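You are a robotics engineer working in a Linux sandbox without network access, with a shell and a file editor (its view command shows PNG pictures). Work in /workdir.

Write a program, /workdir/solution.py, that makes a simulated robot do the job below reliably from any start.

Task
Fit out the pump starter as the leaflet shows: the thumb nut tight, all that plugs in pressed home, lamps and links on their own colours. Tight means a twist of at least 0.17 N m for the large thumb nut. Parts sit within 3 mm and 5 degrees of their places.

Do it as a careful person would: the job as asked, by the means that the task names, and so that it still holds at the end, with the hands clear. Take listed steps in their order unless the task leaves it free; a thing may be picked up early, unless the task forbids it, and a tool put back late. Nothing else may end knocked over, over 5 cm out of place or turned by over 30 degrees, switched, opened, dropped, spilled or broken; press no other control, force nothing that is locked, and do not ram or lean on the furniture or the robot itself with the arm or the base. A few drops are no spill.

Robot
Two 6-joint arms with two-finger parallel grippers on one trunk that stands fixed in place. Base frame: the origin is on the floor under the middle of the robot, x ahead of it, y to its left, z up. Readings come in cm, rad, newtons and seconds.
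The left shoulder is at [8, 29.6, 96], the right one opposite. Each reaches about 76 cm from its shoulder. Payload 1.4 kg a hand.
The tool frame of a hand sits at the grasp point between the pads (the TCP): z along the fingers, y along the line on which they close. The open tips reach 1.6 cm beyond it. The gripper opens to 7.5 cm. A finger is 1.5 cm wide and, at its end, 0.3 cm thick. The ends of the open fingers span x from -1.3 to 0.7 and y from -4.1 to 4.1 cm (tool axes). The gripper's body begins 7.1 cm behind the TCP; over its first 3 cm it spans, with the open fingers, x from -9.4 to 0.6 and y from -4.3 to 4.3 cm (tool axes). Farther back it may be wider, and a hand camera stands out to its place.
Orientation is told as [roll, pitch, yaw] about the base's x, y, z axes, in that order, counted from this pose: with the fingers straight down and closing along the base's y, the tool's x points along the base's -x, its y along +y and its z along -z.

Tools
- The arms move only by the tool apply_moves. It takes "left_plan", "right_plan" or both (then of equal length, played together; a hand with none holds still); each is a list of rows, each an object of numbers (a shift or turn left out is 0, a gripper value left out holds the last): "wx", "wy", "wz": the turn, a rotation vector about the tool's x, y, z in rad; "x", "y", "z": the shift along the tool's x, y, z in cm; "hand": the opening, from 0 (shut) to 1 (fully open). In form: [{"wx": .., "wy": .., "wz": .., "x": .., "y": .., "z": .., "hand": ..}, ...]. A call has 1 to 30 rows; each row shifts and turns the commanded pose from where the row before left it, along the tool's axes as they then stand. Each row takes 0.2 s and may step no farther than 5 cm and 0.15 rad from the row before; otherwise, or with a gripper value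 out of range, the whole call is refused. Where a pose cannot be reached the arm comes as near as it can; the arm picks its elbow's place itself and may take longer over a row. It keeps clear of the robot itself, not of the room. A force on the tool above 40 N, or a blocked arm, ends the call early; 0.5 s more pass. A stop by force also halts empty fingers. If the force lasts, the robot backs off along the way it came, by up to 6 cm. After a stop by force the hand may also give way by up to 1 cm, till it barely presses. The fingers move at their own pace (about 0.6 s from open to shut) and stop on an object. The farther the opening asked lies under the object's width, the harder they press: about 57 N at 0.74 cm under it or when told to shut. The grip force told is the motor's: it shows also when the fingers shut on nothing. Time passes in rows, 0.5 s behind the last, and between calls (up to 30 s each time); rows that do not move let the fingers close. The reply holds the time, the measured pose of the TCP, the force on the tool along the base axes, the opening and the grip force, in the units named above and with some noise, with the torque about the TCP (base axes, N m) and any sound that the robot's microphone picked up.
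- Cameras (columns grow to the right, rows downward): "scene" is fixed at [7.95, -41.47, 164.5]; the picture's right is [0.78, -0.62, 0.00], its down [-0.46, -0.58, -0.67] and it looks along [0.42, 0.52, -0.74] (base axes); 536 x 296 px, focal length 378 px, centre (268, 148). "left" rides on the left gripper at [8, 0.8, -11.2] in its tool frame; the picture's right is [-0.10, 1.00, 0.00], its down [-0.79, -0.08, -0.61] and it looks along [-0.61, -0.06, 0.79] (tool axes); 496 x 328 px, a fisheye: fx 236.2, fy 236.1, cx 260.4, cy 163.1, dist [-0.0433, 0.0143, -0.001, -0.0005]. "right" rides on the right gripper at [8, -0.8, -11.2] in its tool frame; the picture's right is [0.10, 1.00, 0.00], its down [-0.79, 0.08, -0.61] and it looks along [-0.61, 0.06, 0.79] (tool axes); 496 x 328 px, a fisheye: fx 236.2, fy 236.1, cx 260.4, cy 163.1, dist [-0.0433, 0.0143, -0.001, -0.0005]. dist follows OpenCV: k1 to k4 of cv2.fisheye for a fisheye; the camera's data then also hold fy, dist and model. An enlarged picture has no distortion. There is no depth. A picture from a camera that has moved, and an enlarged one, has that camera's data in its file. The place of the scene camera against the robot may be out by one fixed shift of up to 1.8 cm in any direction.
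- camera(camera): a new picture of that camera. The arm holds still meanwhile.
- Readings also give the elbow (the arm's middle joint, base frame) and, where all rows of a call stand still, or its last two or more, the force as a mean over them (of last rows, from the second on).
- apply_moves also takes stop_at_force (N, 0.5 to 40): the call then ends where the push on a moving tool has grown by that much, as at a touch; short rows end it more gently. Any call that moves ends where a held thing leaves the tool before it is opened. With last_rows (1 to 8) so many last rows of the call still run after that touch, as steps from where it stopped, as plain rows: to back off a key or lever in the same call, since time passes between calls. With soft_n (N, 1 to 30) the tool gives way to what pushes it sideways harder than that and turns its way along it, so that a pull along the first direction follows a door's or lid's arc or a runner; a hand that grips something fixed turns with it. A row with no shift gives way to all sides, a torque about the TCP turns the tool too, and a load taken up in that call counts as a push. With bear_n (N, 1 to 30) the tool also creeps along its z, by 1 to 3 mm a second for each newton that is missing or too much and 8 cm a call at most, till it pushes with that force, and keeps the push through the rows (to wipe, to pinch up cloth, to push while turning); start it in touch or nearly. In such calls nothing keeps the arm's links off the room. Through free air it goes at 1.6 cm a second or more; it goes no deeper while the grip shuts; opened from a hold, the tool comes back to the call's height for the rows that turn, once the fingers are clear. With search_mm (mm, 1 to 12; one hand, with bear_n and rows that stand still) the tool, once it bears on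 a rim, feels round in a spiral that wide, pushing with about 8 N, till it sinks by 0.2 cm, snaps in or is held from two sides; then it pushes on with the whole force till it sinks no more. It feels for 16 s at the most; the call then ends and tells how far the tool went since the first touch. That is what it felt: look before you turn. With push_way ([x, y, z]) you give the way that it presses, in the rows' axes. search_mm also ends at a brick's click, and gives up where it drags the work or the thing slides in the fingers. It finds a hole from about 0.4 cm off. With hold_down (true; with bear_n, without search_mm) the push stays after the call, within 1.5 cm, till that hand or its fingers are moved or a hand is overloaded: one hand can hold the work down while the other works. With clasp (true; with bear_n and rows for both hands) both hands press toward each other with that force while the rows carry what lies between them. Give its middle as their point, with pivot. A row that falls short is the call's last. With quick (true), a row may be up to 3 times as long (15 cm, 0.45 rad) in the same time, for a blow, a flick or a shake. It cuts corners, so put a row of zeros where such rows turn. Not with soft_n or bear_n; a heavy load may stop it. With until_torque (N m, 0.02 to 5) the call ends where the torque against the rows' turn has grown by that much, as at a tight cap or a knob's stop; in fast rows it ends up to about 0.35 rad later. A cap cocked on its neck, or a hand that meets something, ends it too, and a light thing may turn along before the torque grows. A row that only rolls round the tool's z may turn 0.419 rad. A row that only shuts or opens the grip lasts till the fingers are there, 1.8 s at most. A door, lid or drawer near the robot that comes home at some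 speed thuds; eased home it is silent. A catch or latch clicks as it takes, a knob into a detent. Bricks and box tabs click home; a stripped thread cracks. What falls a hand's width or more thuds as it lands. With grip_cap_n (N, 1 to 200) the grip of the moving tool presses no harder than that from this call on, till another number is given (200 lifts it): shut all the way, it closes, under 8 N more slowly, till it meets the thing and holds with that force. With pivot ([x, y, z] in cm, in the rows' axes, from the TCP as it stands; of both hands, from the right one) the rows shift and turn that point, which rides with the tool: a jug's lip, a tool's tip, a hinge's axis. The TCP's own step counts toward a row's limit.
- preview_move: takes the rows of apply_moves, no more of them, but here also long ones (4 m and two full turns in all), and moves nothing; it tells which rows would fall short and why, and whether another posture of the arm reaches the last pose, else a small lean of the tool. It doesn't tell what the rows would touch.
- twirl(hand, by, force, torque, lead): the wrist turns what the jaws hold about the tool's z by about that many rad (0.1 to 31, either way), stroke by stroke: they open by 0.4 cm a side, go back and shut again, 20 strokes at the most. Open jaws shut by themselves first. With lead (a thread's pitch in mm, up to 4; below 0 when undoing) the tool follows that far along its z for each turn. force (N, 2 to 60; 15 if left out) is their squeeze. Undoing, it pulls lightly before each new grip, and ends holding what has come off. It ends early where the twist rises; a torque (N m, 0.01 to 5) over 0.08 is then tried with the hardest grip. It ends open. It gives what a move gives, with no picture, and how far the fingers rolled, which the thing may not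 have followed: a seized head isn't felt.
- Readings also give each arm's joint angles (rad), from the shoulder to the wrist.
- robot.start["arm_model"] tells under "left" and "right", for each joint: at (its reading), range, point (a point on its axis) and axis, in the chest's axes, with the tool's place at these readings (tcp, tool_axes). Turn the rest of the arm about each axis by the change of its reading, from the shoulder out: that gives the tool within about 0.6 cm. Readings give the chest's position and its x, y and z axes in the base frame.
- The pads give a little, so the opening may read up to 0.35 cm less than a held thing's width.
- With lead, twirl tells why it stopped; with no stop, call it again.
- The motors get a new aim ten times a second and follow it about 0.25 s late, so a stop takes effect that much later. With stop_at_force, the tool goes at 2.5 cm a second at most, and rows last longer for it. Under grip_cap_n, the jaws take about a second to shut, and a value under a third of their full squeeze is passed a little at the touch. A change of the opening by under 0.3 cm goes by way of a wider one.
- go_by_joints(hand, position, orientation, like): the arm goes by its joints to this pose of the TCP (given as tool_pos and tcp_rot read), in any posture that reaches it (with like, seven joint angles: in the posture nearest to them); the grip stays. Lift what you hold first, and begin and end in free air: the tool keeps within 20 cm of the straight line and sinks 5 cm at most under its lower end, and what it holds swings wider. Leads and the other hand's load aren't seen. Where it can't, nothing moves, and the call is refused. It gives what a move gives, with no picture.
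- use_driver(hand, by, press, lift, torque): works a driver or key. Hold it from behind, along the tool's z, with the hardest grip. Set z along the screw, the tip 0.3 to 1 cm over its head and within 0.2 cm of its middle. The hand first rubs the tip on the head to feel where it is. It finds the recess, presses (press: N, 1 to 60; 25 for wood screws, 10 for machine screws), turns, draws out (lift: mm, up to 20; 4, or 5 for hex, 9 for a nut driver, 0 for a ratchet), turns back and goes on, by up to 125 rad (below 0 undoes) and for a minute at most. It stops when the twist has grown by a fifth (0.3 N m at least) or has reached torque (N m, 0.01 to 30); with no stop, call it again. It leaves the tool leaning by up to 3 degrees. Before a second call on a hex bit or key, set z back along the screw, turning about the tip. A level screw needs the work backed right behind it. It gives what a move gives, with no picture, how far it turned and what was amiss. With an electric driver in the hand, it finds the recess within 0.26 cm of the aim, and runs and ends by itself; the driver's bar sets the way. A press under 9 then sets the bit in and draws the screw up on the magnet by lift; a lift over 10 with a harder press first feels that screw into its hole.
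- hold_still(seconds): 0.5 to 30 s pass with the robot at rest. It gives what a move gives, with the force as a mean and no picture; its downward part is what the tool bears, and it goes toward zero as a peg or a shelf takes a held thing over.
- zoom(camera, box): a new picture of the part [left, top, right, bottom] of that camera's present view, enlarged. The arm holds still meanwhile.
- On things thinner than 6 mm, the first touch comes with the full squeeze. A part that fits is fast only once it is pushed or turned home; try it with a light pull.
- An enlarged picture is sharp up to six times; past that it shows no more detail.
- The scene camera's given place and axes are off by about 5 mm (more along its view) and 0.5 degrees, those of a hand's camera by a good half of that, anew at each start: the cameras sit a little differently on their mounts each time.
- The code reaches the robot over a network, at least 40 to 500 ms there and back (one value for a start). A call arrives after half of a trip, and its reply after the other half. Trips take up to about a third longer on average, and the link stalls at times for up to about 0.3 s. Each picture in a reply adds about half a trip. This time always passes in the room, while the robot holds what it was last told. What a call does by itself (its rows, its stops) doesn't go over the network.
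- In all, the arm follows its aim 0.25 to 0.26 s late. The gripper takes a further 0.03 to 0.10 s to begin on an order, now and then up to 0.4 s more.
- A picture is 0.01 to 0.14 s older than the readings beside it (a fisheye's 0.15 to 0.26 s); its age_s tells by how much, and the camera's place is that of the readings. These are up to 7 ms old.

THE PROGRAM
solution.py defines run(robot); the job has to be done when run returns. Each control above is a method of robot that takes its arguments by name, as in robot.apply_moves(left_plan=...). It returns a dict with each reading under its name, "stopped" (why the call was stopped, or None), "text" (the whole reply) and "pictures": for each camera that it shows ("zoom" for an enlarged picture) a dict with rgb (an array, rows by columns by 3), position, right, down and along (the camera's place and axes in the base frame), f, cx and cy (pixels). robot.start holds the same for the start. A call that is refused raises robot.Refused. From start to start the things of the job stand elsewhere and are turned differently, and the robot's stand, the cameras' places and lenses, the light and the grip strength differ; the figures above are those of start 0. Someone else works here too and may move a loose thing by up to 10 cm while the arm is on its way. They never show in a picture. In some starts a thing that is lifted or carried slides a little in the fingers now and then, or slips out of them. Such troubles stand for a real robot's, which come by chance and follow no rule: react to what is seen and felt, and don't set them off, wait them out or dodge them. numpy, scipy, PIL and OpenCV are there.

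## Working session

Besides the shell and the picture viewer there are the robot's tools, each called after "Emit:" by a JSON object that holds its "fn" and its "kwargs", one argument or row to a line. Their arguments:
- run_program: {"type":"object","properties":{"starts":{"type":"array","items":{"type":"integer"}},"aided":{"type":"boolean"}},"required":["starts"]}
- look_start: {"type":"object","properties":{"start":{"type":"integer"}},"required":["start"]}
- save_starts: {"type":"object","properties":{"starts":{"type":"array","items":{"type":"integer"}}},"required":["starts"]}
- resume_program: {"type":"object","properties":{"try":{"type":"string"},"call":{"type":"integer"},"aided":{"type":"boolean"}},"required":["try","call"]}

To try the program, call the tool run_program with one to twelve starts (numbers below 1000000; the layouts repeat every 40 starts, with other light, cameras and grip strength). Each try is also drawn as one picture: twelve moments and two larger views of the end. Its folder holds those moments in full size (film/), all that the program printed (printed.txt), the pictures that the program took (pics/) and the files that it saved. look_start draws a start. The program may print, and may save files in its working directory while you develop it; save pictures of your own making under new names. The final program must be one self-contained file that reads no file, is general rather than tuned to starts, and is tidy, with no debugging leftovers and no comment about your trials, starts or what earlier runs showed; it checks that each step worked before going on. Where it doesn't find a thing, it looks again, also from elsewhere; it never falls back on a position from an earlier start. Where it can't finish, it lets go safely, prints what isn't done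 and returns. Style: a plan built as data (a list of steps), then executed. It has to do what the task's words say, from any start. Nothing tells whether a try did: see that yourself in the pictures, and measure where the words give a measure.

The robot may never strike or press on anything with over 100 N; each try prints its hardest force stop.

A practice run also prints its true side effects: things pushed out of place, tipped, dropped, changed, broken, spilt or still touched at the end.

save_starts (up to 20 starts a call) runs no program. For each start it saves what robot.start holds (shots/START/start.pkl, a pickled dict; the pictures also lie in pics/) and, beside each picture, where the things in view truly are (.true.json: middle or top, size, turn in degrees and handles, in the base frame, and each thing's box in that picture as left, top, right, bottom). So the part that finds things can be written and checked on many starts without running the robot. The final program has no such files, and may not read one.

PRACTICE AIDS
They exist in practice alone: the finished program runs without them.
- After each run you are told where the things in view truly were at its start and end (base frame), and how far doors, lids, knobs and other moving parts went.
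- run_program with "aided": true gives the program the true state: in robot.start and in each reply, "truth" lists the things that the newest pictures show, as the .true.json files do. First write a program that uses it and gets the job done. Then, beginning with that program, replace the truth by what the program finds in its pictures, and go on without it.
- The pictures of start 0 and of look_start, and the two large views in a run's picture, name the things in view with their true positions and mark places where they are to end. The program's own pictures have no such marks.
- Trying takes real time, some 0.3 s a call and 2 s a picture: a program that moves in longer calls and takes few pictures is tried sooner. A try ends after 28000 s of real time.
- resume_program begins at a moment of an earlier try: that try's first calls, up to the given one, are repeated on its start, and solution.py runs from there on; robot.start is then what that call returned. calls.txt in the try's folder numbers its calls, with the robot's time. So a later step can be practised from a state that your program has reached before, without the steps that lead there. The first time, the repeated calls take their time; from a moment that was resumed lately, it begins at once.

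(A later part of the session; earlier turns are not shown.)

```bash
cd /workdir && cat src/b_solid.py src/c_kit.py src/a_mat.py
```

```text
# ---------------------------------------------------------------- solid models

class Solid:
    """A convex piece of one colour: the hull of `points`, grown by the radius `bevel`."""

    def __init__(self, points, colour, bevel=0.0, outlined=True):
        self.points = np.asarray(points, float)
        self.colour, self.bevel, self.outlined = colour, bevel, outlined
        planes = ConvexHull(self.points).equations
        self.planes = planes[np.unique(planes.round(3) + 0.0, axis=0, return_index=True)[1]]
        self.planes[:, 3] -= bevel
        self.centre = (self.points.min(0) + self.points.max(0)) / 2
        self.radius = norm(self.points - self.centre, axis=1).max() + bevel

    def entry(self, eye, rays, margin=0.0):
        """How far along each unit ray from the eye the solid, grown by margin, begins; inf for a miss."""
        result = np.full(len(rays), np.inf)
        offset = self.centre - eye
        near = offset @ offset - (rays @ offset) ** 2 < (self.radius + 2 * abs(margin)) ** 2
        if near.any():
            slope = rays[near] @ self.planes[:, :3].T
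            reach = -(self.planes[:, :3] @ eye + self.planes[:, 3] - margin) / np.where(slope == 0, 1e-12, slope)
            first = np.where(slope < 0, reach, 0).max(1)
            last = np.where(slope >= 0, reach, np.inf).min(1)
            result[near] = np.where(first < last, first, np.inf)
        return result

    def gap(self, points):
        """A lower bound of each point's distance from the solid; below zero inside."""
        return (points @ self.planes[:, :3].T + self.planes[:, 3]).max(-1)

    def outline(self, eye):
        """The silhouette seen from the eye, as pairs of indices into the points."""
        along = unit(self.centre - eye)
        right = unit(np.cross(along, [0.31, 0.53, 0.79]))
        rays = self.points - eye
        depth = rays @ along
        if depth.min() < 0.5:
            return np.zeros((0, 2), int)
        flat = np.stack([rays @ right, rays @ np.cross(along, right)], 1) / depth[:, None]
        ring = cv2.convexHull((1000 * flat).astype(np.float32), returnPoints=False)[:, 0]
        return np.stack([ring, np.roll(ring, -1)], 1)


Mark = namedtuple("Mark", "points facing colour")
Body = namedtuple("Body", "solids marks", defaults=[()])


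def ring_of(x, y, radius, count=32):
    angles = np.arange(count) * 2 * math.pi / count
    return np.stack([x + radius * np.cos(angles), y + radius * np.sin(angles)], 1)


def at_height(outline, z):
    return np.c_[outline, np.full(len(outline), z)]


def block(x, y, length, width, z0, z1, colour, bevel=0.0, corner=0.0):
    """An upright box, `length` along x, with rounded edges and perhaps rounder upright corners."""
    corner = max(corner, bevel)
    outline = []
    for k, (sx, sy) in enumerate([(1, 1), (-1, 1), (-1, -1), (1, -1)]):
        for angle in np.linspace(k, k + 1, 5 if corner > bevel else 1) * math.pi / 2:
            outline.append([x + sx * (length / 2 - corner) + (corner - bevel) * math.cos(angle),
                            y + sy * (width / 2 - corner) + (corner - bevel) * math.sin(angle)])
    return Solid(np.r_[at_height(outline, z0 + bevel), at_height(outline, z1 - bevel)], colour, bevel)


def lathe(x, y, profile, colour, bevel=0.0):
    """A round piece about an upright axis; the profile lists (radius, height) before the bevel is added."""
    return Solid(np.concatenate([at_height(ring_of(x, y, r), z) for r, z in profile]), colour, bevel)


def drum(x, y, radius, z0, z1, colour, bevel=0.0):
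    return lathe(x, y, [(radius - bevel, z0 + bevel), (radius - bevel, z1 - bevel)], colour, bevel)


def circle_mark(x, y, z, radius, colour=SHINY):
    return Mark(at_height(ring_of(x, y, radius, 24), z), UP, colour)


def moved(body, frame):
    solids = [Solid(carry(frame, s.points), s.colour, s.bevel, s.outlined) for s in body.solids]
    return Body(solids, [Mark(carry(frame, m.points), frame[:3, :3] @ m.facing, m.colour) for m in body.marks])


def joined(*bodies):
    return Body([s for b in bodies for s in b.solids], [m for b in bodies for m in b.marks])


def first_hits(scene, eye, rays, margin=0.0, skip=None):
    """For rays from the eye into a list of (body, pose): the distance to the first solid and its colour."""
    depth, colour = np.full(len(rays), np.inf), np.full(len(rays), -1)
    for body, frame in scene:
        local_eye, local_rays = carry(inv(frame), eye), rays @ frame[:3, :3]
        for solid in body.solids:
            entry = solid.entry(local_eye, local_rays, margin)
            if skip is not None:
                entry[skip == id(solid)] = np.inf
            nearer = entry < depth
            depth[nearer], colour[nearer] = entry[nearer], solid.colour
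    return depth, colour


# ---------------------------------------------------------------- the kit and the gripper

PIN_LENGTH = 0.9
SOCKET_TOP = 2.46
TRAY_TOP = 1.4
PLATE_TOP = 1.19
CAP_HEIGHT = 6.6
STRAP_THICKNESS = 0.6
STUD = (4.6, 4.6)
STUD_TOP = 9.3

Pinch = namedtuple("Pinch", "centre axis width depths cost", defaults=[0.0])
Spin = namedtuple("Spin", "angle wider cost", defaults=[0.0, 0.0])


class Thing:
    """A rigid thing; `local` is its pose on its holder, or in the room if it stands on the table."""

    def __init__(self, name, body, holder=None, local=None):
        self.name, self.body, self.holder, self.local = name, body, holder, local

    @property
    def pose(self):
        if self.holder is None:
            return self.local
        outer = self.holder.pose
        return None if outer is None else outer @ self.local


class Part(Thing):
    """A thing to fit: `seat` is its place on the board, and it begins to engage `travel` above that."""

    def __init__(self, name, body, seat, travel, pinches, is_round, holder=None, local=None):
        super().__init__(name, body, holder, local)
        self.seat, self.travel, self.pinches, self.is_round = seat, travel, pinches, is_round
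        self.doubt, self.home = doubt_about(np.eye(4), 0.1, 1 * DEG), False
        self.set_down = self.take_up = [Spin(2 * math.pi * k / 36) for k in range(36 if is_round else 1)]


def is_long(thing):
    return isinstance(thing, Part) and radius_of(thing.body) > 4


def pins(places, radius):
    return [drum(x, y, radius, -PIN_LENGTH, 0.1, BRASS, 0.04) for x, y in places]


def make_capacitor(name, y, radius, colour):
    body = Body([drum(0, 0, radius, 0, CAP_HEIGHT, colour, 0.14), drum(0, 0, 0.34, 6.4, 7.3, SHINY, 0.1)])
    pinches = [Pinch((0, 0, z), LEFT, 2 * radius, (1.1,), cost) for z, cost in ((5.0, 0.0), (5.6, 0.4))]
    return Part(name, body, upright(STUD[0], y, PLATE_TOP), 1.8, pinches, True)


def make_strap(rest):
    rim = block(0, 0, 2.13, 8.73, 0, 1, WHITE, 0.0, 0.6).points[:20, :2]
    face = [Mark(at_height(rim, STRAP_THICKNESS - 0.02), UP, WHITE)]
    face += [circle_mark(0, y, STRAP_THICKNESS, radius) for y, radius in ((-3.2, 0.55), (0, 0.43), (3.2, 0.55))]
    body = Body([block(0, 0, 2.2, 8.8, 0, STRAP_THICKNESS, SHINY, 0.065, 0.64)], face)
    body = joined(body, moved(Body([], face), pose(FINGERS_DOWN, STRAP_THICKNESS * UP)))
    pinches = [Pinch((0, 0, 0.3), turn([0, lean, 0]) @ AHEAD, 2.2 * math.cos(lean) + 0.6 * abs(math.sin(lean)),
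                     np.array([0.3, 0.5, 0.7]) + 0.6 * abs(math.sin(lean)), (lean / (25 * DEG)) ** 2)
               for lean in np.array([-30, -25, -20, -15, -8, 0, 8, 15, 20, 25, 30]) * DEG]
    pinches.append(Pinch((0, 0, STRAP_THICKNESS), AHEAD, 2.2, (0.06, 0.13, 0.2), 0.5))
    seat = upright(*STUD, PLATE_TOP + CAP_HEIGHT)
    strap = Part("strap", body, seat, STUD_TOP - seat[2, 3], pinches, False, rest, upright(0, 0, 1.7))
    # Met askew, the loose strap turns into line with the pads as they close.
    strap.take_up = [Spin(skew, 2.2 / math.cos(skew) - 2.2 + 1.5 * abs(math.tan(skew)), (skew / (30 * DEG)) ** 2)
                     for skew in np.arange(-60, 61, 10) * DEG]
    return strap


def make_nut():
    body = Body([drum(0, 0, 1.19, 0.37, 1.4, BRASS, 0.08), drum(0, 0, 0.85, 0, 0.42, BRASS, 0.02)],
                [circle_mark(0, 0, 1.4, 0.32)])
    seat = upright(*STUD, PLATE_TOP + CAP_HEIGHT + STRAP_THICKNESS)
    return Part("thumb nut", body, seat, STUD_TOP - seat[2, 3],
                [Pinch((0, 0, 1.05), LEFT, 2.38, (0.3, 0.45))], True)


def make_fuse(name, y, tray, slot):
    body = Body([block(0, 0, 5.0, 2.2, 0, 1.215, WHITE, 0.21), block(0, 0, 3.81, 1.61, 1.1, 3.01, WHITE, 0.31),
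                 *pins([(-1.6, 0), (1.6, 0)], 0.17)])
    pinches = [Pinch((0, 0, 2.2), LEFT, 1.61, (0.4, 0.6, 0.8)), Pinch((0, 0, 2.2), AHEAD, 3.81, (0.4, 0.6), 1.0)]
    return Part(name, body, upright(3.79, y, SOCKET_TOP), PIN_LENGTH, pinches, False,
                tray, upright(3.61, slot, TRAY_TOP))


def make_relay(name, y, tray, slot):
    label = Mark(np.array([[-1.08, -1.11, 1.18], [-1.08, 1.11, 1.18], [-1.08, 1.11, 2.81], [-1.08, -1.11, 2.81]]),
                 -AHEAD, WHITE)
    body = Body([block(0, 0, 2.2, 2.8, 0, 0.7, BLACK, 0.08), block(0, 0, 2.16, 2.73, 0.45, 3.52, ORANGE, 0.25),
                 *pins([(x, y) for x in (-0.55, 0.55) for y in (-0.8, 0.8)], 0.14)], [label])
    pinches = [Pinch((0, 0, 2.3), axis, width, (0.9,)) for axis, width in ((LEFT, 2.73), (AHEAD, 2.16))]
    return Part(name, body, upright(-1.6, y, SOCKET_TOP), PIN_LENGTH, pinches, False,
                tray, upright(-4.2, slot, TRAY_TOP))


def make_lamp(name, colour, y, tray, slot):
    dome = lathe(0, 0, [(0.77, 0.8), (0.77, 2.0), (0.665, 2.43), (0.43, 2.575)], colour)
    body = Body([drum(0, 0, 0.9, 0, 0.8, SHINY, 0.05), dome, *pins([(0, 0)], 0.4)])
    return Part(name, body, upright(-2.19, y, SOCKET_TOP), PIN_LENGTH,
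                [Pinch((0, 0, 1.65), LEFT, 1.54, (0.35, 0.5, 0.65))], True, tray, upright(3.0, slot, TRAY_TOP))


def make_link(name, colour, y, tray, slot):
    body = Body([block(0, 0, 1.18, 3.0, 0, 1.2, colour, 0.14), block(0, 0, 1.14, 2.17, 1.1, 2.41, colour, 0.18),
                 *pins([(0, -0.95), (0, 0.95)], 0.2)])
    pinches = [Pinch((0, 0, 1.6), AHEAD, 1.16, (0.6, 0.8)), Pinch((0, 0, 0.85), LEFT, 3.0, (0.15, 0.3, 0.45), 0.3)]
    return Part(name, body, upright(-5.9, y, SOCKET_TOP), PIN_LENGTH, pinches, False,
                tray, upright(-3.0, slot, TRAY_TOP))


def make_kit():
    """The board, the trays and the parts, by name."""
    fuse_block = Thing("fuse block", Body([block(0, 0, 15.0, 11.2, 0, TRAY_TOP, WOOD, 0.11, 0.27)]))
    lamp_block = Thing("lamp block", Body([block(0, 0, 10.4, 14.0, 0, TRAY_TOP, WOOD, 0.11, 0.27)]))
    rest = Thing("strap rest", Body([block(0, 0, 4.83, 9.97, 0, 0.68, WOOD, 0.02, 0.17),
                                     *(block(0, y, 4.58, 0.82, 0.58, 1.7, WOOD, 0.08) for y in (-1.7, 1.7))]))
    fuses = [make_fuse("first fuse carrier", -4.2, fuse_block, -2.8),
             make_fuse("second fuse carrier", -8.6, fuse_block, 2.8)]
    relays = [make_relay("first relay", 3.2, fuse_block, -2.8), make_relay("second relay", 8.4, fuse_block, 2.8)]
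    lamps = [make_lamp("green lamp", GREEN, -9.39, lamp_block, 4.4),
             make_lamp("yellow lamp", YELLOW, -5.49, lamp_block, -4.4),
             make_lamp("red lamp", RED, -1.59, lamp_block, 0.0)]
    links = [make_link("blue link", BLUE, -4.19, lamp_block, 0.0),
             make_link("yellow link", YELLOW, 1.01, lamp_block, 4.6),
             make_link("red link", RED, 6.2, lamp_block, -4.6)]
    solids = [block(0, 0, 15.6, 23.58, 0.61, PLATE_TOP, PLATE, 0.14, 0.7),
              drum(STUD[0], 7.8, 2.27, 1.16, 3.0, BLACK, 0.12), drum(STUD[0], 1.4, 2.025, 1.16, 3.0, BLACK, 0.12),
              drum(*STUD, 0.29, PLATE_TOP, STUD_TOP, SHINY, 0.1)]
    solids += [block(*p.seat[:2, 3], 5.73, 2.58, 1.16, SOCKET_TOP, WHITE, 0.125) for p in fuses]
    solids += [block(*p.seat[:2, 3], 2.55, 3.15, 1.16, SOCKET_TOP, BLACK, 0.125) for p in relays]
    solids += [drum(*p.seat[:2, 3], 1.23, 1.16, SOCKET_TOP, p.body.solids[1].colour, 0.125) for p in lamps]
    solids += [block(*p.seat[:2, 3], 1.67, 3.56, 1.16, SOCKET_TOP, p.body.solids[0].colour, 0.125) for p in links]
    things = [Thing("board", Body(solids)), fuse_block, lamp_block, rest,
              make_capacitor("start capacitor", 7.8, 2.0, BLACK), make_capacitor("run capacitor", 1.4, 1.75, WHITE),
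              make_strap(rest), make_nut(), *fuses, *relays, *lamps, *links]
    return {thing.name: thing for thing in things}


FINGER_END = 1.56
FINGER_TIP = [(0.48, 0.05, 1.51), (0.48, 0.25, 1.51), (-0.55, 0.05, 1.51), (-0.55, 0.25, 1.51)]
FINGER_KINK = [(0.51, 0.06, -1.21), (0.51, 0.72, -1.21), (-1.66, 0.04, 0.27), (-1.66, 0.29, 0.27)]
FINGER_ROOT = [(0.52, 0.35, -4.5), (0.52, 2.09, -4.5), (-5.96, 0.32, -4.5), (-5.96, 1.27, -4.5)]
FINGER_BASE = [(0.52, 0.45, -7.1), (0.52, 2.9, -7.1), (-8.4, 0.45, -7.1), (-8.4, 2.9, -7.1)]
PALM = Body([block(-4.4, 0, 10.0, 9.6, -10.1, -7.1, BLACK), drum(-4.4, 0, 3.6, -21.0, -10.1, BLACK)])
CAMERA_STALK = Body([Solid(np.r_[block(8.4, 0, 2.6, 4.2, -13.2, -10.4, BLACK).points,
                                 block(-1, 0, 2.0, 3.0, -18.5, -16.0, BLACK).points], BLACK)])


def fingers_at(width):
    """Both fingers in the tool frame; their outline is exact near the tips only."""
    pieces = [(FINGER_TIP + FINGER_KINK, True), (FINGER_KINK + FINGER_ROOT, True), (FINGER_ROOT + FINGER_BASE, False)]
    return Body([Solid((np.array(points) + [0, width / 2, 0]) * [1, side, 1], BLACK, 0.05, outlined)
                 for side in (1, -1) for points, outlined in pieces])


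# ---------------------------------------------------------------- materials

MATERIALS = RED, YELLOW, GREEN, BLUE, ORANGE, BLACK, WHITE, PLATE, WOOD, BRASS, GLARE, TABLE = range(12)
SHINY = -2
LOOK_ALIKE = {WHITE: [WHITE, GLARE], YELLOW: [YELLOW, BRASS], BRASS: [BRASS, YELLOW, WOOD, GLARE]}
TABLE_RGB = np.array([160.0, 148.0, 120.0])
# Each material's shades once the table is balanced to TABLE_RGB: a share, the mean of colour_features
# and the upper triangle of a whitening matrix.
SHADES = {
    RED: [(0.1, 1.31, -0.20, 3.69, 3.7, -4.5, 4.2, 11.4, 2.2, 4.3),
          (0.9, 1.11, -0.08, 4.15, 8.9, 2.9, 0.4, 20.5, -4.2, 3.6)],
    YELLOW: [(0.1, 0.25, -1.55, 4.22, 13.7, 13.7, 13.6, 4.2, -1.5, 4.2),
             (0.9, 0.18, -1.24, 4.64, 28.4, 7.5, 5.6, 7.2, -1.1, 3.6)],
    GREEN: [(0.1, -0.55, -0.71, 3.78, 3.9, -4.1, -3.9, 13.6, -3.5, 4.0),
            (0.9, -0.59, -0.55, 4.28, 18.6, -9.6, -7.3, 20.7, 8.6, 3.5)],
    BLUE: [(0.1, -0.57, 0.86, 3.34, 8.0, -0.2, -0.1, 8.4, 9.1, 5.0),
           (1.0, -0.43, 0.51, 4.34, 15.7, 9.0, -3.1, 26.6, -2.7, 3.7)],
    ORANGE: [(0.2, 0.66, -0.93, 4.20, 8.1, 20.5, -1.6, 10.3, -2.1, 4.8),
             (0.8, 0.62, -0.76, 4.47, 29.6, 14.8, -1.9, 13.8, -3.9, 4.7)],
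    BLACK: [(0.8, -0.03, -0.01, 3.63, 18.4, 3.5, -8.2, 26.1, 2.5, 3.0),
            (0.2, 0.04, -0.08, 3.79, 19.2, 11.2, 6.2, 15.5, -3.3, 4.2)],
    WHITE: [(0.1, 0.13, -0.15, 4.79, 14.5, 11.0, -0.8, 21.9, -4.8, 4.8),
            (0.3, 0.02, -0.05, 4.60, 30.0, 5.0, 0.0, 26.0, 0.0, 3.5),
            (1.0, 0.03, -0.07, 5.25, 29.2, 6.0, 2.8, 24.3, -4.8, 3.4)],
    PLATE: [(0.1, 0.01, -0.00, 4.26, 24.1, -8.2, 6.8, 25.3, -0.2, 6.0),
            (1.0, -0.08, -0.02, 4.79, 33.3, 3.8, 3.3, 28.7, 0.6, 4.0)],
    WOOD: [(0.1, 0.25, -0.41, 4.26, 28.1, 4.0, -3.5, 21.4, -3.9, 3.7),
           (1.0, 0.24, -0.40, 4.74, 32.4, -1.0, 8.2, 26.8, 2.5, 3.9)],
    BRASS: [(0.4, 0.32, -1.02, 4.15, 25.1, 8.1, 11.8, 12.0, -0.1, 4.2),
            (0.6, 0.25, -0.80, 4.51, 27.2, 18.1, 3.8, 11.9, -2.8, 5.5)],
    TABLE: [(0.1, 0.07, -0.19, 4.03, 28.8, 6.9, -0.7, 26.0, -3.5, 3.0),
            (1.0, 0.07, -0.19, 4.89, 34.8, 5.4, -0.6, 29.9, 2.6, 3.9)],
}
```

```bash
cd /workdir && cat src/d_vision.py src/g_bench.py
```

```text
# ---------------------------------------------------------------- pictures and model fitting

def colour_features(rgb):
    logs = np.log(np.asarray(rgb, np.float32) + 10)
    return np.stack([logs[..., 0] - logs[..., 1], logs[..., 2] - logs[..., 1], logs.mean(-1)], -1)


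def colour_table():
    """For each of 64^3 colours, the probability of each material."""
    levels = np.arange(64) * 4 + 1.5
    features = colour_features(np.stack(np.meshgrid(levels, levels, levels, indexing="ij"), -1).reshape(-1, 3))
    table = np.full((len(features), len(MATERIALS)), 1e-5, np.float32)
    for material, shades in SHADES.items():
        for share, *numbers in shades:
            whiten = np.zeros((3, 3), np.float32)
            whiten[np.triu_indices(3)] = numbers[3:]
            distance = (((features - np.float32(numbers[:3])) @ whiten) ** 2).sum(1)
            table[:, material] += share * whiten.diagonal().prod() * (1 + distance / 8) ** -5.5
    table[-1, GLARE] = 1e6
    return table / table.sum(1, keepdims=True)


class Picture:
    """An undistorted picture, with blurred copies of its colours and of its material maps."""
    WAYS = 6
    table = None

    def __init__(self, data, gain=1.0):
        if Picture.table is None:
            Picture.table = colour_table()
        self.rgb, self.f = data["rgb"], data["f"]
        self.centre = np.array([data["cx"], data["cy"]]) - 0.5
        self.size = np.array(self.rgb.shape[1::-1])
        self.smooth = cv2.GaussianBlur(self.rgb.astype(np.float32), (0, 0), 0.8)
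        self.set_gain(gain)

    def set_gain(self, gain):
        level = np.clip(self.smooth * gain / 4, 0, 63).astype(np.int32)
        self.index = level[..., 0] * 4096 + level[..., 1] * 64 + level[..., 2]
        self.index[self.smooth[..., :2].min(2) > 246] = len(Picture.table) - 1
        self.maps = {}

    def material(self, colour, blur=0.0):
        if (colour, blur) not in self.maps:
            self.maps[colour, blur] = (cv2.GaussianBlur(self.material(colour), (0, 0), blur) if blur else
                                       Picture.table[:, LOOK_ALIKE.get(colour, [colour])].sum(1)[self.index])
        return self.maps[colour, blur]

    def edge_map(self, way, reach):
        """How clear an edge, lying across one of the WAYS, comes within so many pixels of each place."""
        if "edges" not in self.maps:
            shade = np.sqrt(self.smooth + 10)
            slopes = np.stack([cv2.Sobel(shade, -1, *order, scale=0.25) for order in ((1, 0), (0, 1))], -1)
            angles = np.arange(self.WAYS) * math.pi / self.WAYS
            across = norm(slopes @ np.float32([np.cos(angles), np.sin(angles)]), axis=2)
            self.maps["edges"] = across / (across + 0.6) * (across / (across.max(2, keepdims=True) + 1e-6)) ** 4
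        near = cv2.dilate(np.ascontiguousarray(self.maps["edges"][..., way]), np.ones((reach + 1, reach + 1)))
        return cv2.GaussianBlur(near, (0, 0), reach / 2)

    def pixels(self, points):
        return self.f * points[..., :2] / np.maximum(points[..., 2:], 0.1) + self.centre

    def shows(self, pixels, border=2):
        return ((pixels > border) & (pixels < self.size - 1 - border)).all(-1)


def sample(image, pixels):
    return cv2.remap(image, np.ascontiguousarray(pixels, np.float32), None, cv2.INTER_LINEAR, borderMode=cv2.BORDER_REPLICATE)


def pixels_of(picture, frames, points):
    """Where the points show for each of a stack of poses in the camera frame."""
    seen = np.float32(frames[:, :3]).reshape(-1, 4) @ np.float32(np.c_[points, np.ones(len(points))].T)
    x, y, z = seen.reshape(len(frames), 3, -1).transpose(1, 0, 2)
    scale = picture.f / np.maximum(z, 0.1)
    return np.dstack([x * scale + float(picture.centre[0]), y * scale + float(picture.centre[1])])


Edges = namedtuple("Edges", "points outward colours")


def spread(starts, ends, spacing):
    """Evenly spaced places along a chain of segments: the segment and the fraction of each."""
    lengths = norm(ends - starts, axis=1)
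    total = np.r_[0, np.cumsum(lengths)]
    count = max(int(total[-1] / spacing), 6)
    places = (np.arange(count) + 0.5) * total[-1] / count
    index = np.searchsorted(total, places) - 1
    return index, (places - total[index]) / lengths[index]


def edge_points(piece, eye, pairs, fractions):
    """Points on the edges of a solid or a mark, and the way that leads outward across the line of sight."""
    starts, ends = piece.points[pairs[:, 0]], piece.points[pairs[:, 1]]
    points = starts + fractions[:, None] * (ends - starts)
    outward = unit(np.cross(ends - starts, points - eye))
    outward *= np.sign((outward * (points - piece.points.mean(0))).sum(1) + 1e-9)[:, None]
    return points + getattr(piece, "bevel", 0.0) * outward, outward


def body_edges(body, eye, spacing, around=(), in_view=None):
    """Samples of the body's edges that show from the eye, `spacing` rad apart, all in the body's frame."""
    found = [np.zeros((0, 8))]
    for piece in list(body.solids) + list(body.marks):
        solid, middle = isinstance(piece, Solid), piece.points.mean(0)
        if solid:
            pairs = piece.outline(eye) if piece.outlined else []
        else:
            index = np.arange(len(piece.points))
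            pairs = np.stack([index, np.roll(index, -1)], 1) if unit(eye - middle) @ piece.facing > 0.15 else []
        if len(pairs):
            index, fractions = spread(*piece.points[pairs.T], spacing * norm(middle - eye))
            labels = [piece.colour, id(piece) if solid else 0]
            found.append(np.c_[np.hstack(edge_points(piece, eye, pairs[index], fractions)),
                               np.tile(labels, (len(index), 1))])
    rows = np.concatenate(found)
    if in_view is not None:
        rows = rows[in_view(rows[:, :3])]
    points, outward, colours, owners = rows[:, :3], rows[:, 3:6], rows[:, 6].astype(int), rows[:, 7].astype(np.int64)
    own = [(body, np.eye(4))]
    distance, rays = norm(points - eye, axis=1), unit(points - eye)
    keep = first_hits(own, eye, rays, -0.03, owners)[0] > distance - 0.12
    keep &= first_hits(around, eye, rays, 0.06)[0] > distance - 0.6
    behind = first_hits(own + list(around), eye, unit(points + 0.08 * outward - eye), 0.0, owners)[1]
    keep &= (behind != colours) | (colours < 0) | (owners == 0)
    return Edges(points[keep], outward[keep], colours[keep])


def visible_edges(picture, body, cam_body, others, spacing=7.0):
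    def in_view(points):
        seen = carry(cam_body, points)
        return picture.shows(picture.pixels(seen), 4) & (seen[:, 2] > 2)

    body_cam = inv(cam_body)
    around = [(other, body_cam @ frame) for other, frame in others]
    return body_edges(body, body_cam[:3, 3], spacing / picture.f, around, in_view)


def project_edges(picture, edges, cam_body):
    points = carry(cam_body, edges.points)
    pixels = picture.pixels(points)
    outward = edges.outward @ cam_body[:3, :3].T
    return points, pixels, unit(outward[:, :2])


def find_edges(picture, pixels, normals, colours, stride, reach=6):
    """Looks across each predicted edge; returns the distance to the real one in pixels, and a weight."""
    steps = np.arange(-reach - 2, reach + 3) * stride
    lines = pixels[:, None] + steps[None, :, None] * normals[:, None]
    inside = np.full(lines.shape[:2], 0.5, np.float32)
    for colour in np.unique(colours[colours >= 0]):
        inside[colours == colour] = sample(picture.material(colour, 0.5 * stride), lines[colours == colour])
    inside[~picture.shows(lines, 0)] = np.nan
    drop = np.nan_to_num(np.clip(inside[:, :-4] - inside[:, 4:], 0, 1))
    if stride > 1.5:
        strength = np.nan_to_num(np.clip(inside[:, 1:-3] - inside[:, 3:-1], 0, 1))
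        score = strength
    else:
        sideways = normals[:, None, ::-1] * [1.5, -1.5]
        shade = np.sqrt(sum(sample(picture.smooth, lines + k * sideways) for k in (-1, 0, 1)) / 3 + 10)
        strength = norm(shade[:, 3:-1] - shade[:, 1:-3], axis=2)
        score = strength / (strength + 0.6) * np.where(colours[:, None] < 0, 0.7, 0.25 + 0.75 * drop)
    peaks = (strength[:, 1:-1] >= strength[:, :-2]) & (strength[:, 1:-1] > strength[:, 2:])
    rating = score[:, 1:-1] * peaks * np.exp(-0.5 * (np.arange(1 - reach, reach) / (0.6 * reach)) ** 2)
    best, rows = rating.argmax(1) + 1, np.arange(len(pixels))
    before, here, after = (strength[rows, best + k] for k in (-1, 0, 1))
    fine = np.clip(0.5 * (before - after) / np.minimum(before - 2 * here + after, -1e-6), -0.5, 0.5)
    return (best - reach + fine) * stride, score[rows, best] * peaks[rows, best - 1]


def pixel_slopes(picture, edges, cam_body):
    """How a small nudge of the body, in its own frame, moves each edge along its normal in the picture."""
    points, _, normals = project_edges(picture, edges, cam_body)
    slope = np.c_[normals, -(normals * points[:, :2]).sum(1) / points[:, 2]] * picture.f / points[:, 2:]
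    slope = slope @ cam_body[:3, :3]
    return np.c_[slope, np.cross(edges.points, slope)]


def colour_along(picture, pixels, colours, blur=0.0):
    """The probability of each sample's own material; the last axis of pixels but one runs over the samples."""
    result = np.ones(pixels.shape[:-1], np.float32)
    for colour in np.unique(colours[colours >= 0]):
        result[:, colours == colour] = sample(picture.material(colour, blur), pixels[:, colours == colour])
    return result


Fit = namedtuple("Fit", "pose quality count doubt")
COARSE, FINE = (8, 4, 2, 1, 1), (3, 1, 1)


def fit_pose(picture, body, guess, doubt, others=(), strides=COARSE, start=None):
    """Refines the body's pose in the camera frame; `doubt` is the guess's covariance in the body's frame."""
    current, prior = guess if start is None else start, inv(doubt)
    for stride in strides:
        edges = visible_edges(picture, body, current, others)
        if not len(edges.points):
            return Fit(guess, 0.0, 0, doubt)
        _, pixels, normals = project_edges(picture, edges, current)
        slopes = pixel_slopes(picture, edges, current)
        misses, weights = find_edges(picture, pixels, normals, edges.colours, stride)
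        step, strayed = np.zeros(6), six_of(inv(guess) @ current)
        for scale in np.array([3, 2, 1.4, 1, 0.8, 0.8]) * stride:
            trust = weights / (1 + ((misses - slopes @ step) / scale) ** 2) ** 2 / (1.5 * stride) ** 2
            information = slopes.T @ (slopes * trust[:, None]) + prior
            step = np.linalg.solve(information, slopes.T @ (trust * misses) - prior @ strayed)
        current = current @ nudge(step)
    tints = colour_along(picture, (pixels - 3 * normals)[None], edges.colours)[0]
    agree = (np.abs(misses - slopes @ step) < 1.8) & (weights > 0.1) & (tints > 0.1)
    return Fit(current, agree.mean(), int(agree.sum()), inv(information))


def scatter_fit(picture, body, guess, doubt, others):
    """Tries thousands of poses spread as the doubt allows, and refines those whose edges match best."""
    edges = visible_edges(picture, body, guess, others)
    if len(edges.points) < 6:
        return Fit(guess, 0.0, 0, doubt)
    edges = Edges(*(field[::len(field) // 90 + 1] for field in edges))
    _, _, normals = project_edges(picture, edges, guess)
    directions = np.round(np.arctan2(normals[:, 1], normals[:, 0]) * Picture.WAYS / math.pi).astype(int) % Picture.WAYS
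    root, random = np.linalg.cholesky(doubt), np.random.default_rng(0)
    chosen = np.zeros((1, 6))
    for width, reach in ((1.3, 6), (0.4, 4), (0.15, 2)):
        draws = np.repeat(chosen, 4000 // len(chosen), 0)
        draws += width * random.standard_normal(draws.shape)
        frames = guess @ offset_by(np.tile(np.eye(4), (len(draws), 1, 1)), draws @ root.T)
        pixels = pixels_of(picture, frames, edges.points)
        match = np.empty(pixels.shape[:2], np.float32)
        for way in np.unique(directions):
            match[:, directions == way] = sample(picture.edge_map(way, reach), pixels[:, directions == way])
        match *= 0.4 + 0.6 * colour_along(picture, pixels - (reach + 1) * np.float32(normals), edges.colours, 1.5)
        order = np.argsort(0.004 * (draws ** 2).sum(1) - match.mean(1))[:200]
        distinct = []
        for index in order:
            if len(distinct) < 20 and all(np.abs(pixels[index] - pixels[other]).max() > 1.5 * reach for other in distinct):
                distinct.append(index)
        chosen = draws[distinct]
    fits = [fit_pose(picture, body, guess, doubt, others, (1, 1), start) for start in frames[distinct[:3]]]
    return max(fits, key=lambda fit: fit.quality)


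def fit_surely(picture, body, guess, doubt, others, strides=COARSE):
    """The plain fit if that is good, else the better of it and a scattered search."""
    fit = fit_pose(picture, body, guess, doubt, others, strides)
    if fit.quality > 0.78:
        return fit
    other = scatter_fit(picture, body, guess, doubt, others)
    return other if other.quality > fit.quality + 0.02 else fit


def covered(picture, scene, margin):
    """A map of the pixels that the bodies, given in the camera frame, take up."""
    grid = np.stack(np.meshgrid(*(np.arange(1.5, size, 4) for size in picture.size)), -1)
    rays = unit(np.dstack([(grid - picture.centre) / picture.f, np.ones(grid.shape[:2])]))
    hit = np.isfinite(first_hits(scene, np.zeros(3), rays.reshape(-1, 3), margin)[0])
    return cv2.resize(hit.reshape(grid.shape[:2]).astype(np.float32), tuple(picture.size.tolist()))


def colours_of(body):
    return {piece.colour for piece in [*body.solids, *body.marks] if piece.colour >= 0}


def radius_of(body):
    return max(norm(solid.points[:, :2], axis=1).max() for solid in body.solids)


def polar_places(near, far, step):
    """Frames spread over a ring about the origin, each with its x pointing outward."""
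    ranges = np.arange(near, far, step)
    turns = [np.arange(-math.pi, math.pi, step / r) for r in ranges]
    ranges, turns = np.repeat(ranges, [len(t) for t in turns]), np.concatenate(turns)
    frames = np.tile(np.eye(4), (len(turns), 1, 1))
    frames[:, :3, :3] = turn(turns[:, None] * UP)
    frames[:, :3, 3] = ranges[:, None] * frames[:, :3, 0]
    return frames


def search_plane(picture, camera, body, rests, level, hidden, count=4):
    """The poses on a level plane at which the body's coloured outline best matches the picture, with their scores."""
    radius, cam_room = radius_of(body), inv(camera)
    step, inset = 0.35 + radius / 20, 0.3 + radius / 35
    clear = cv2.copyMakeBorder(1 - hidden[1:-1, 1:-1], 1, 1, 1, 1, cv2.BORDER_CONSTANT, value=0)
    tinted = sum(picture.material(colour) for colour in colours_of(body))
    tinted = cv2.dilate(tinted * clear, np.ones((5, 5))) * clear
    floor = np.maximum(picture.material(TABLE, 1.0), hidden)
    middle = carry(rests[0], np.mean([solid.centre for solid in body.solids], 0))
    found = []
    for near, far in ((1, 14), (14, 25), (25, 40), (40, 60), (60, 80)):
        frames = upright(*camera[:2, 3], level) @ polar_places(near, far, step)
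        frames = frames[tinted[tuple(np.clip(pixels_of(picture, cam_room @ frames, [middle * UP])[:, 0], 0, picture.size - 1).astype(int).T[::-1])] > 0.4]
        eye = np.array([-(near + far) / 2, 0, camera[2, 3] - level])
        blur = round(0.4 * step * picture.f / norm(eye), 1)
        for rest in rests if len(frames) else ():
            edges = body_edges(body, carry(inv(rest), eye), (0.25 + radius / 6) / norm(eye))
            chosen = np.flatnonzero(edges.colours >= 0)
            points, outward, shades = (field[chosen[::len(chosen) // 60 + 1]] for field in edges)
            points, outward = carry(rest, points), outward @ rest[:3, :3].T
            inner, outer = (pixels_of(picture, cam_room @ frames, points + side * outward) for side in (-inset, inset))
            contrast = colour_along(picture, inner, shades, blur)
            contrast -= colour_along(picture, outer, shades, blur) * sample(clear, outer)
            lowest = np.argsort(points[:, 2] + 0.3 * points[:, 0])[:len(points) // 4 + 1]
            apron = sample(floor, pixels_of(picture, cam_room @ frames, points[lowest] + (inset + 0.6) * outward[lowest]))
            scores = (contrast * sample(clear, inner)).mean(1) + 0.3 * apron.mean(1)
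            found += [(scores[k], frames[k] @ rest) for k in np.argsort(-scores)[:25]]
    best = []
    for score, frame in sorted(found, key=lambda item: -item[0])[:300]:
        changes = (difference(frame, other) for _, other in best)
        if len(best) < count and all(norm(c[:3]) > 1.5 or len(rests) > 1 and norm(c[3:]) > 0.5 for c in changes):
            best.append((score, frame))
    return best


# ---------------------------------------------------------------- what is where

CELL = 0.2
GRID_ORIGIN = np.array([5.0, -60.0])
GRID_SHAPE = (500, 600)
GOOD_FIT = 0.5
LOOKOUTS = [("left", 34, 20, 0), ("right", 34, -10, 0), ("left", 38, 26, 15), ("right", 40, -16, -5),
            ("left", 40, 12, -12), ("right", 38, -4, 15), ("left", 30, 16, 0), ("right", 30, -14, -15)]


def cells_of(points):
    cells = ((points[..., :2] - GRID_ORIGIN) / CELL + 0.5).astype(np.int32)
    return np.clip(cells[..., 0], 0, GRID_SHAPE[0] - 1), np.clip(cells[..., 1], 0, GRID_SHAPE[1] - 1)


def disc(radius):
    size = 2 * round(radius / CELL) + 1
    return cv2.getStructuringElement(cv2.MORPH_ELLIPSE, (size, size))


def opened(cells, radius):
    """The cells without their specks and slivers."""
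    return cv2.morphologyEx(cells.astype(np.uint8), cv2.MORPH_OPEN, disc(radius))


def levelled(frame, like):
    """The frame set down the way that `like` rests, keeping its own place and heading."""
    change = frame[:3, :3] @ like[:3, :3].T
    heading = math.atan2(change[1, 0] - change[0, 1], change[0, 0] + change[1, 1])
    return pose(turn([0, 0, heading]) @ like[:3, :3], np.r_[frame[:2, 3], like[2, 3]])


class Bench:
    """The things on the table as last seen, and the ways of seeing them."""

    def __init__(self, robot):
        self.things = make_kit()
        self.board = self.things["board"]
        self.hands = {side: Hand(robot, side) for side in ("left", "right")}
        self.table_votes = np.full(GRID_SHAPE, -1, np.float32)
        self.ground = np.zeros(GRID_SHAPE, np.float32)

    @property
    def level(self):
        return self.board.local[2, 3]

    def riders(self, thing):
        return [other for other in self.things.values() if other.holder is thing]

    def assembly(self, thing):
        return joined(thing.body, *(moved(rider.body, rider.local) for rider in self.riders(thing)))

    def known(self, *without):
        return [thing for thing in self.things.values() if thing not in without and thing.pose is not None]

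    def surroundings(self, hand, *without):
        """Whatever else the hand's camera may see, with poses in the camera frame."""
        cam_room = inv(hand.camera)
        return [(thing.body, cam_room @ thing.pose) for thing in self.known(*without)] + hand.gripper_view()

    def fit(self, hand, picture, thing, guess, shift, angle, strides=COARSE):
        """Fits a thing, with all that is on it, near a pose in the room; the doubts count along the room's axes."""
        doubt = doubt_about(pose(guess[:3, :3].T), shift, angle)
        return fit_surely(picture, self.assembly(thing), inv(hand.camera) @ guess, doubt,
                          self.surroundings(hand, thing, *self.riders(thing)), strides)

    def accept(self, hand, thing, fit, like, expected=False):
        """Places a thing that rests like the given pose, and learns from it where the hand truly is."""
        seen = levelled(hand.camera @ fit.pose, like)
        change = difference(seen, like)
        expected = expected and norm(change[:2]) < 2.5 and abs(change[5]) < 6 * DEG
        shift, yaw = (5.0, 1.0) if not expected else (0.0, 0.0) if thing is self.board else (0.5, 3 * DEG)
        doubt = 4 * fit.doubt + doubt_about(pose(seen[:3, :3].T), [shift, shift, 0.03], [0.1 * DEG, 0.1 * DEG, yaw])
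        lever = adjoint(hand.mount @ fit.pose)
        hand.errors.learn(hand.read, (like if expected else seen) @ inv(hand.mount @ fit.pose), lever @ doubt @ lever.T)
        if shift:
            thing.local = levelled(hand.camera @ fit.pose, like)

    def track(self, hand, picture, thing, shift=0.6, angle=2 * DEG):
        """Measures a thing that stands about where it was; tells whether it is there."""
        for strides in (COARSE, (16, 12, 8) + COARSE):
            fit = self.fit(hand, picture, thing, thing.local, [shift, shift, 0.6 * shift], [angle, angle, 2 * angle], strides)
            LOG("track", hand.side, thing.name, round(fit.quality, 2), fit.count, difference(thing.local, hand.camera @ fit.pose))  # DEV
            SHOW([picture], self.assembly(thing), fit, self.surroundings(hand, thing, *self.riders(thing)), thing.name)  # DEV
            if fit.quality > GOOD_FIT and fit.count > 12:
                self.accept(hand, thing, fit, thing.local, True)
                return True
            shift *= 2
        return False

    def prominence(self, hand, picture, thing):
        """How many samples of a thing's edges should show in the picture; none if most of it is out of sight."""
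        body, frame = self.assembly(thing), inv(hand.camera) @ thing.pose
        count = len(visible_edges(picture, body, frame, self.surroundings(hand, thing, *self.riders(thing))).points)
        whole = len(body_edges(body, inv(frame)[:3, 3], 7.0 / picture.f).points)
        return count if count > 20 and count > min(0.6 * whole, 0.15 * whole + 90) else 0

    def review(self, hand, picture):
        """Measures again all that should show in the picture, and looks for what is not where it was."""
        placed = [thing for thing in self.things.values() if thing.holder is None and thing.local is not None]
        for count, thing in sorted(((self.prominence(hand, picture, t), t) for t in placed), key=lambda item: -item[0]):
            if count and not self.track(hand, picture, thing) and thing is not self.board:
                thing.local = None
        for thing in self.missing():
            self.search(hand, picture, thing)

    def missing(self):
        return [thing for thing in self.things.values() if thing.holder is None and thing.local is None]

    def search(self, hand, picture, thing):
        """Looks for a thing anywhere on the table in one picture; tells whether it was found."""
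        body = self.assembly(thing)
        hidden = covered(picture, self.surroundings(hand, thing, *self.riders(thing)), 0.15)
        rests = yaws(1 if getattr(thing, "is_round", False) else int(18 + 3.5 * radius_of(body)))
        unsure = not hand.errors.sightings
        levels = [self.level] if self.board.local is not None else hand.arm.base[2] - np.arange(13, 32, 6)
        guesses = sorted((guess for level in levels
                          for guess in search_plane(picture, hand.camera, body, rests, level, hidden)),
                         key=lambda guess: -guess[0])[:4]
        shift, angle = (2.5, 5 * DEG) if unsure else ([1, 1, 0.3], np.array([0.7, 0.7, 8]) * DEG)
        fits = [(self.fit(hand, picture, thing, guess, shift, angle, (4, 3, 2, 2, 1, 1)), score, guess)
                for score, guess in guesses if score > 0.5]
        LOG("search", hand.side, thing.name, [(round(float(s), 2), round(float(f.quality), 2), f.count, g[:3, 3].round(1).tolist()) for f, s, g in fits])  # DEV
        fits = [entry for entry in fits if entry[0].quality > GOOD_FIT and entry[0].count > 8]
        if not fits:
            return False
        fit, _, guess = max(fits, key=lambda entry: entry[0].quality + entry[1])
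        if thing.name == "strap rest" and guess[0, 0] < 0:
            fit, guess = fit._replace(pose=fit.pose @ yaws(2)[1]), guess @ yaws(2)[1]
        SHOW([picture], body, fit, self.surroundings(hand, thing, *self.riders(thing)), thing.name)  # DEV
        if self.board.local is None:
            seen = hand.pose @ hand.mount @ fit.pose
            tilt = turn_vector(levelled(seen, guess)[:3, :3] @ seen[:3, :3].T)
            seen = offset_by(hand.pose, np.r_[0, 0, 0, tilt]) @ hand.mount @ fit.pose
            guess = raised(guess, seen[2, 3] - guess[2, 3])
            thing.local = levelled(seen, guess)
        if thing is self.board and unsure:
            lever = adjoint(hand.mount @ fit.pose)
            hand.errors.learn(hand.read, thing.local @ inv(hand.mount @ fit.pose), 4 * lever @ fit.doubt @ lever.T)
        else:
            self.accept(hand, thing, fit, guess)
        return True

    def balance(self, hand, picture):
        """Sets the hand's colour gains by the table, which fills most of the upper part of a lookout's picture."""
        rgb = picture.smooth[:picture.size[1] // 2:3, ::3].reshape(-1, 3)
        features = colour_features(rgb) * [1, 1, 0.25]
        middle = np.median(features, 0)
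        for _ in range(4):
            near = norm(features - middle, axis=1) < 0.08
            middle = np.median(features[near], 0) if near.any() else middle
        hand.gain = TABLE_RGB / np.median(rgb[near] if near.any() else rgb, 0)
        picture.set_gain(hand.gain)

    def map_table(self, hand, picture):
        """Notes which cells show as table top or as known things, and which as something else."""
        grid = np.stack(np.meshgrid(*map(np.arange, GRID_SHAPE), indexing="ij"), -1) * CELL + GRID_ORIGIN
        pixels = picture.pixels(carry(inv(hand.camera), np.dstack([grid, np.full(GRID_SHAPE, self.level)])))
        things = [(thing.body, inv(hand.camera) @ thing.pose) for thing in self.known()]
        votes = sample(np.maximum(picture.material(TABLE, 2.0), covered(picture, things, 0.2)), pixels)
        self.table_votes = np.maximum(self.table_votes, np.where(picture.shows(pixels), votes, -1))
        self.ground = self.level + self.strange_heights()

    def table_area(self):
        """The cells inside the outline of all that was seen as table top."""
        bare = opened(self.table_votes > 0.5, 1.0)
        outline = max(cv2.findContours(bare, cv2.RETR_EXTERNAL, cv2.CHAIN_APPROX_SIMPLE)[0], key=cv2.contourArea)
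        return cv2.fillConvexPoly(np.zeros_like(bare), cv2.convexHull(outline), 1)

    def strange_heights(self):
        """How high unknown things may stand: as heaps on the table, as walls past its far and side edges."""
        strange, table = (self.table_votes >= 0) & (self.table_votes < 0.5), self.table_area()
        heaps = 2 * CELL * cv2.distanceTransform(opened(strange & (table > 0), 2.0), cv2.DIST_L2, 3)
        open_side = np.maximum.accumulate(cv2.dilate(table, disc(1.0))[::-1])[::-1]
        return np.maximum(np.minimum(heaps, 20), 80 * opened(strange & (open_side == 0), 1.5))

    def take_stock(self, hand):
        """From a lookout: measures the board and whatever else is in view."""
        picture = hand.look(np.array([0, -0.18, 1.0]), 120)
        if not hand.errors.sightings:
            self.balance(hand, picture)
            if not self.search(hand, picture, self.board):
                return
        self.review(hand, picture)
        self.map_table(hand, picture)
```

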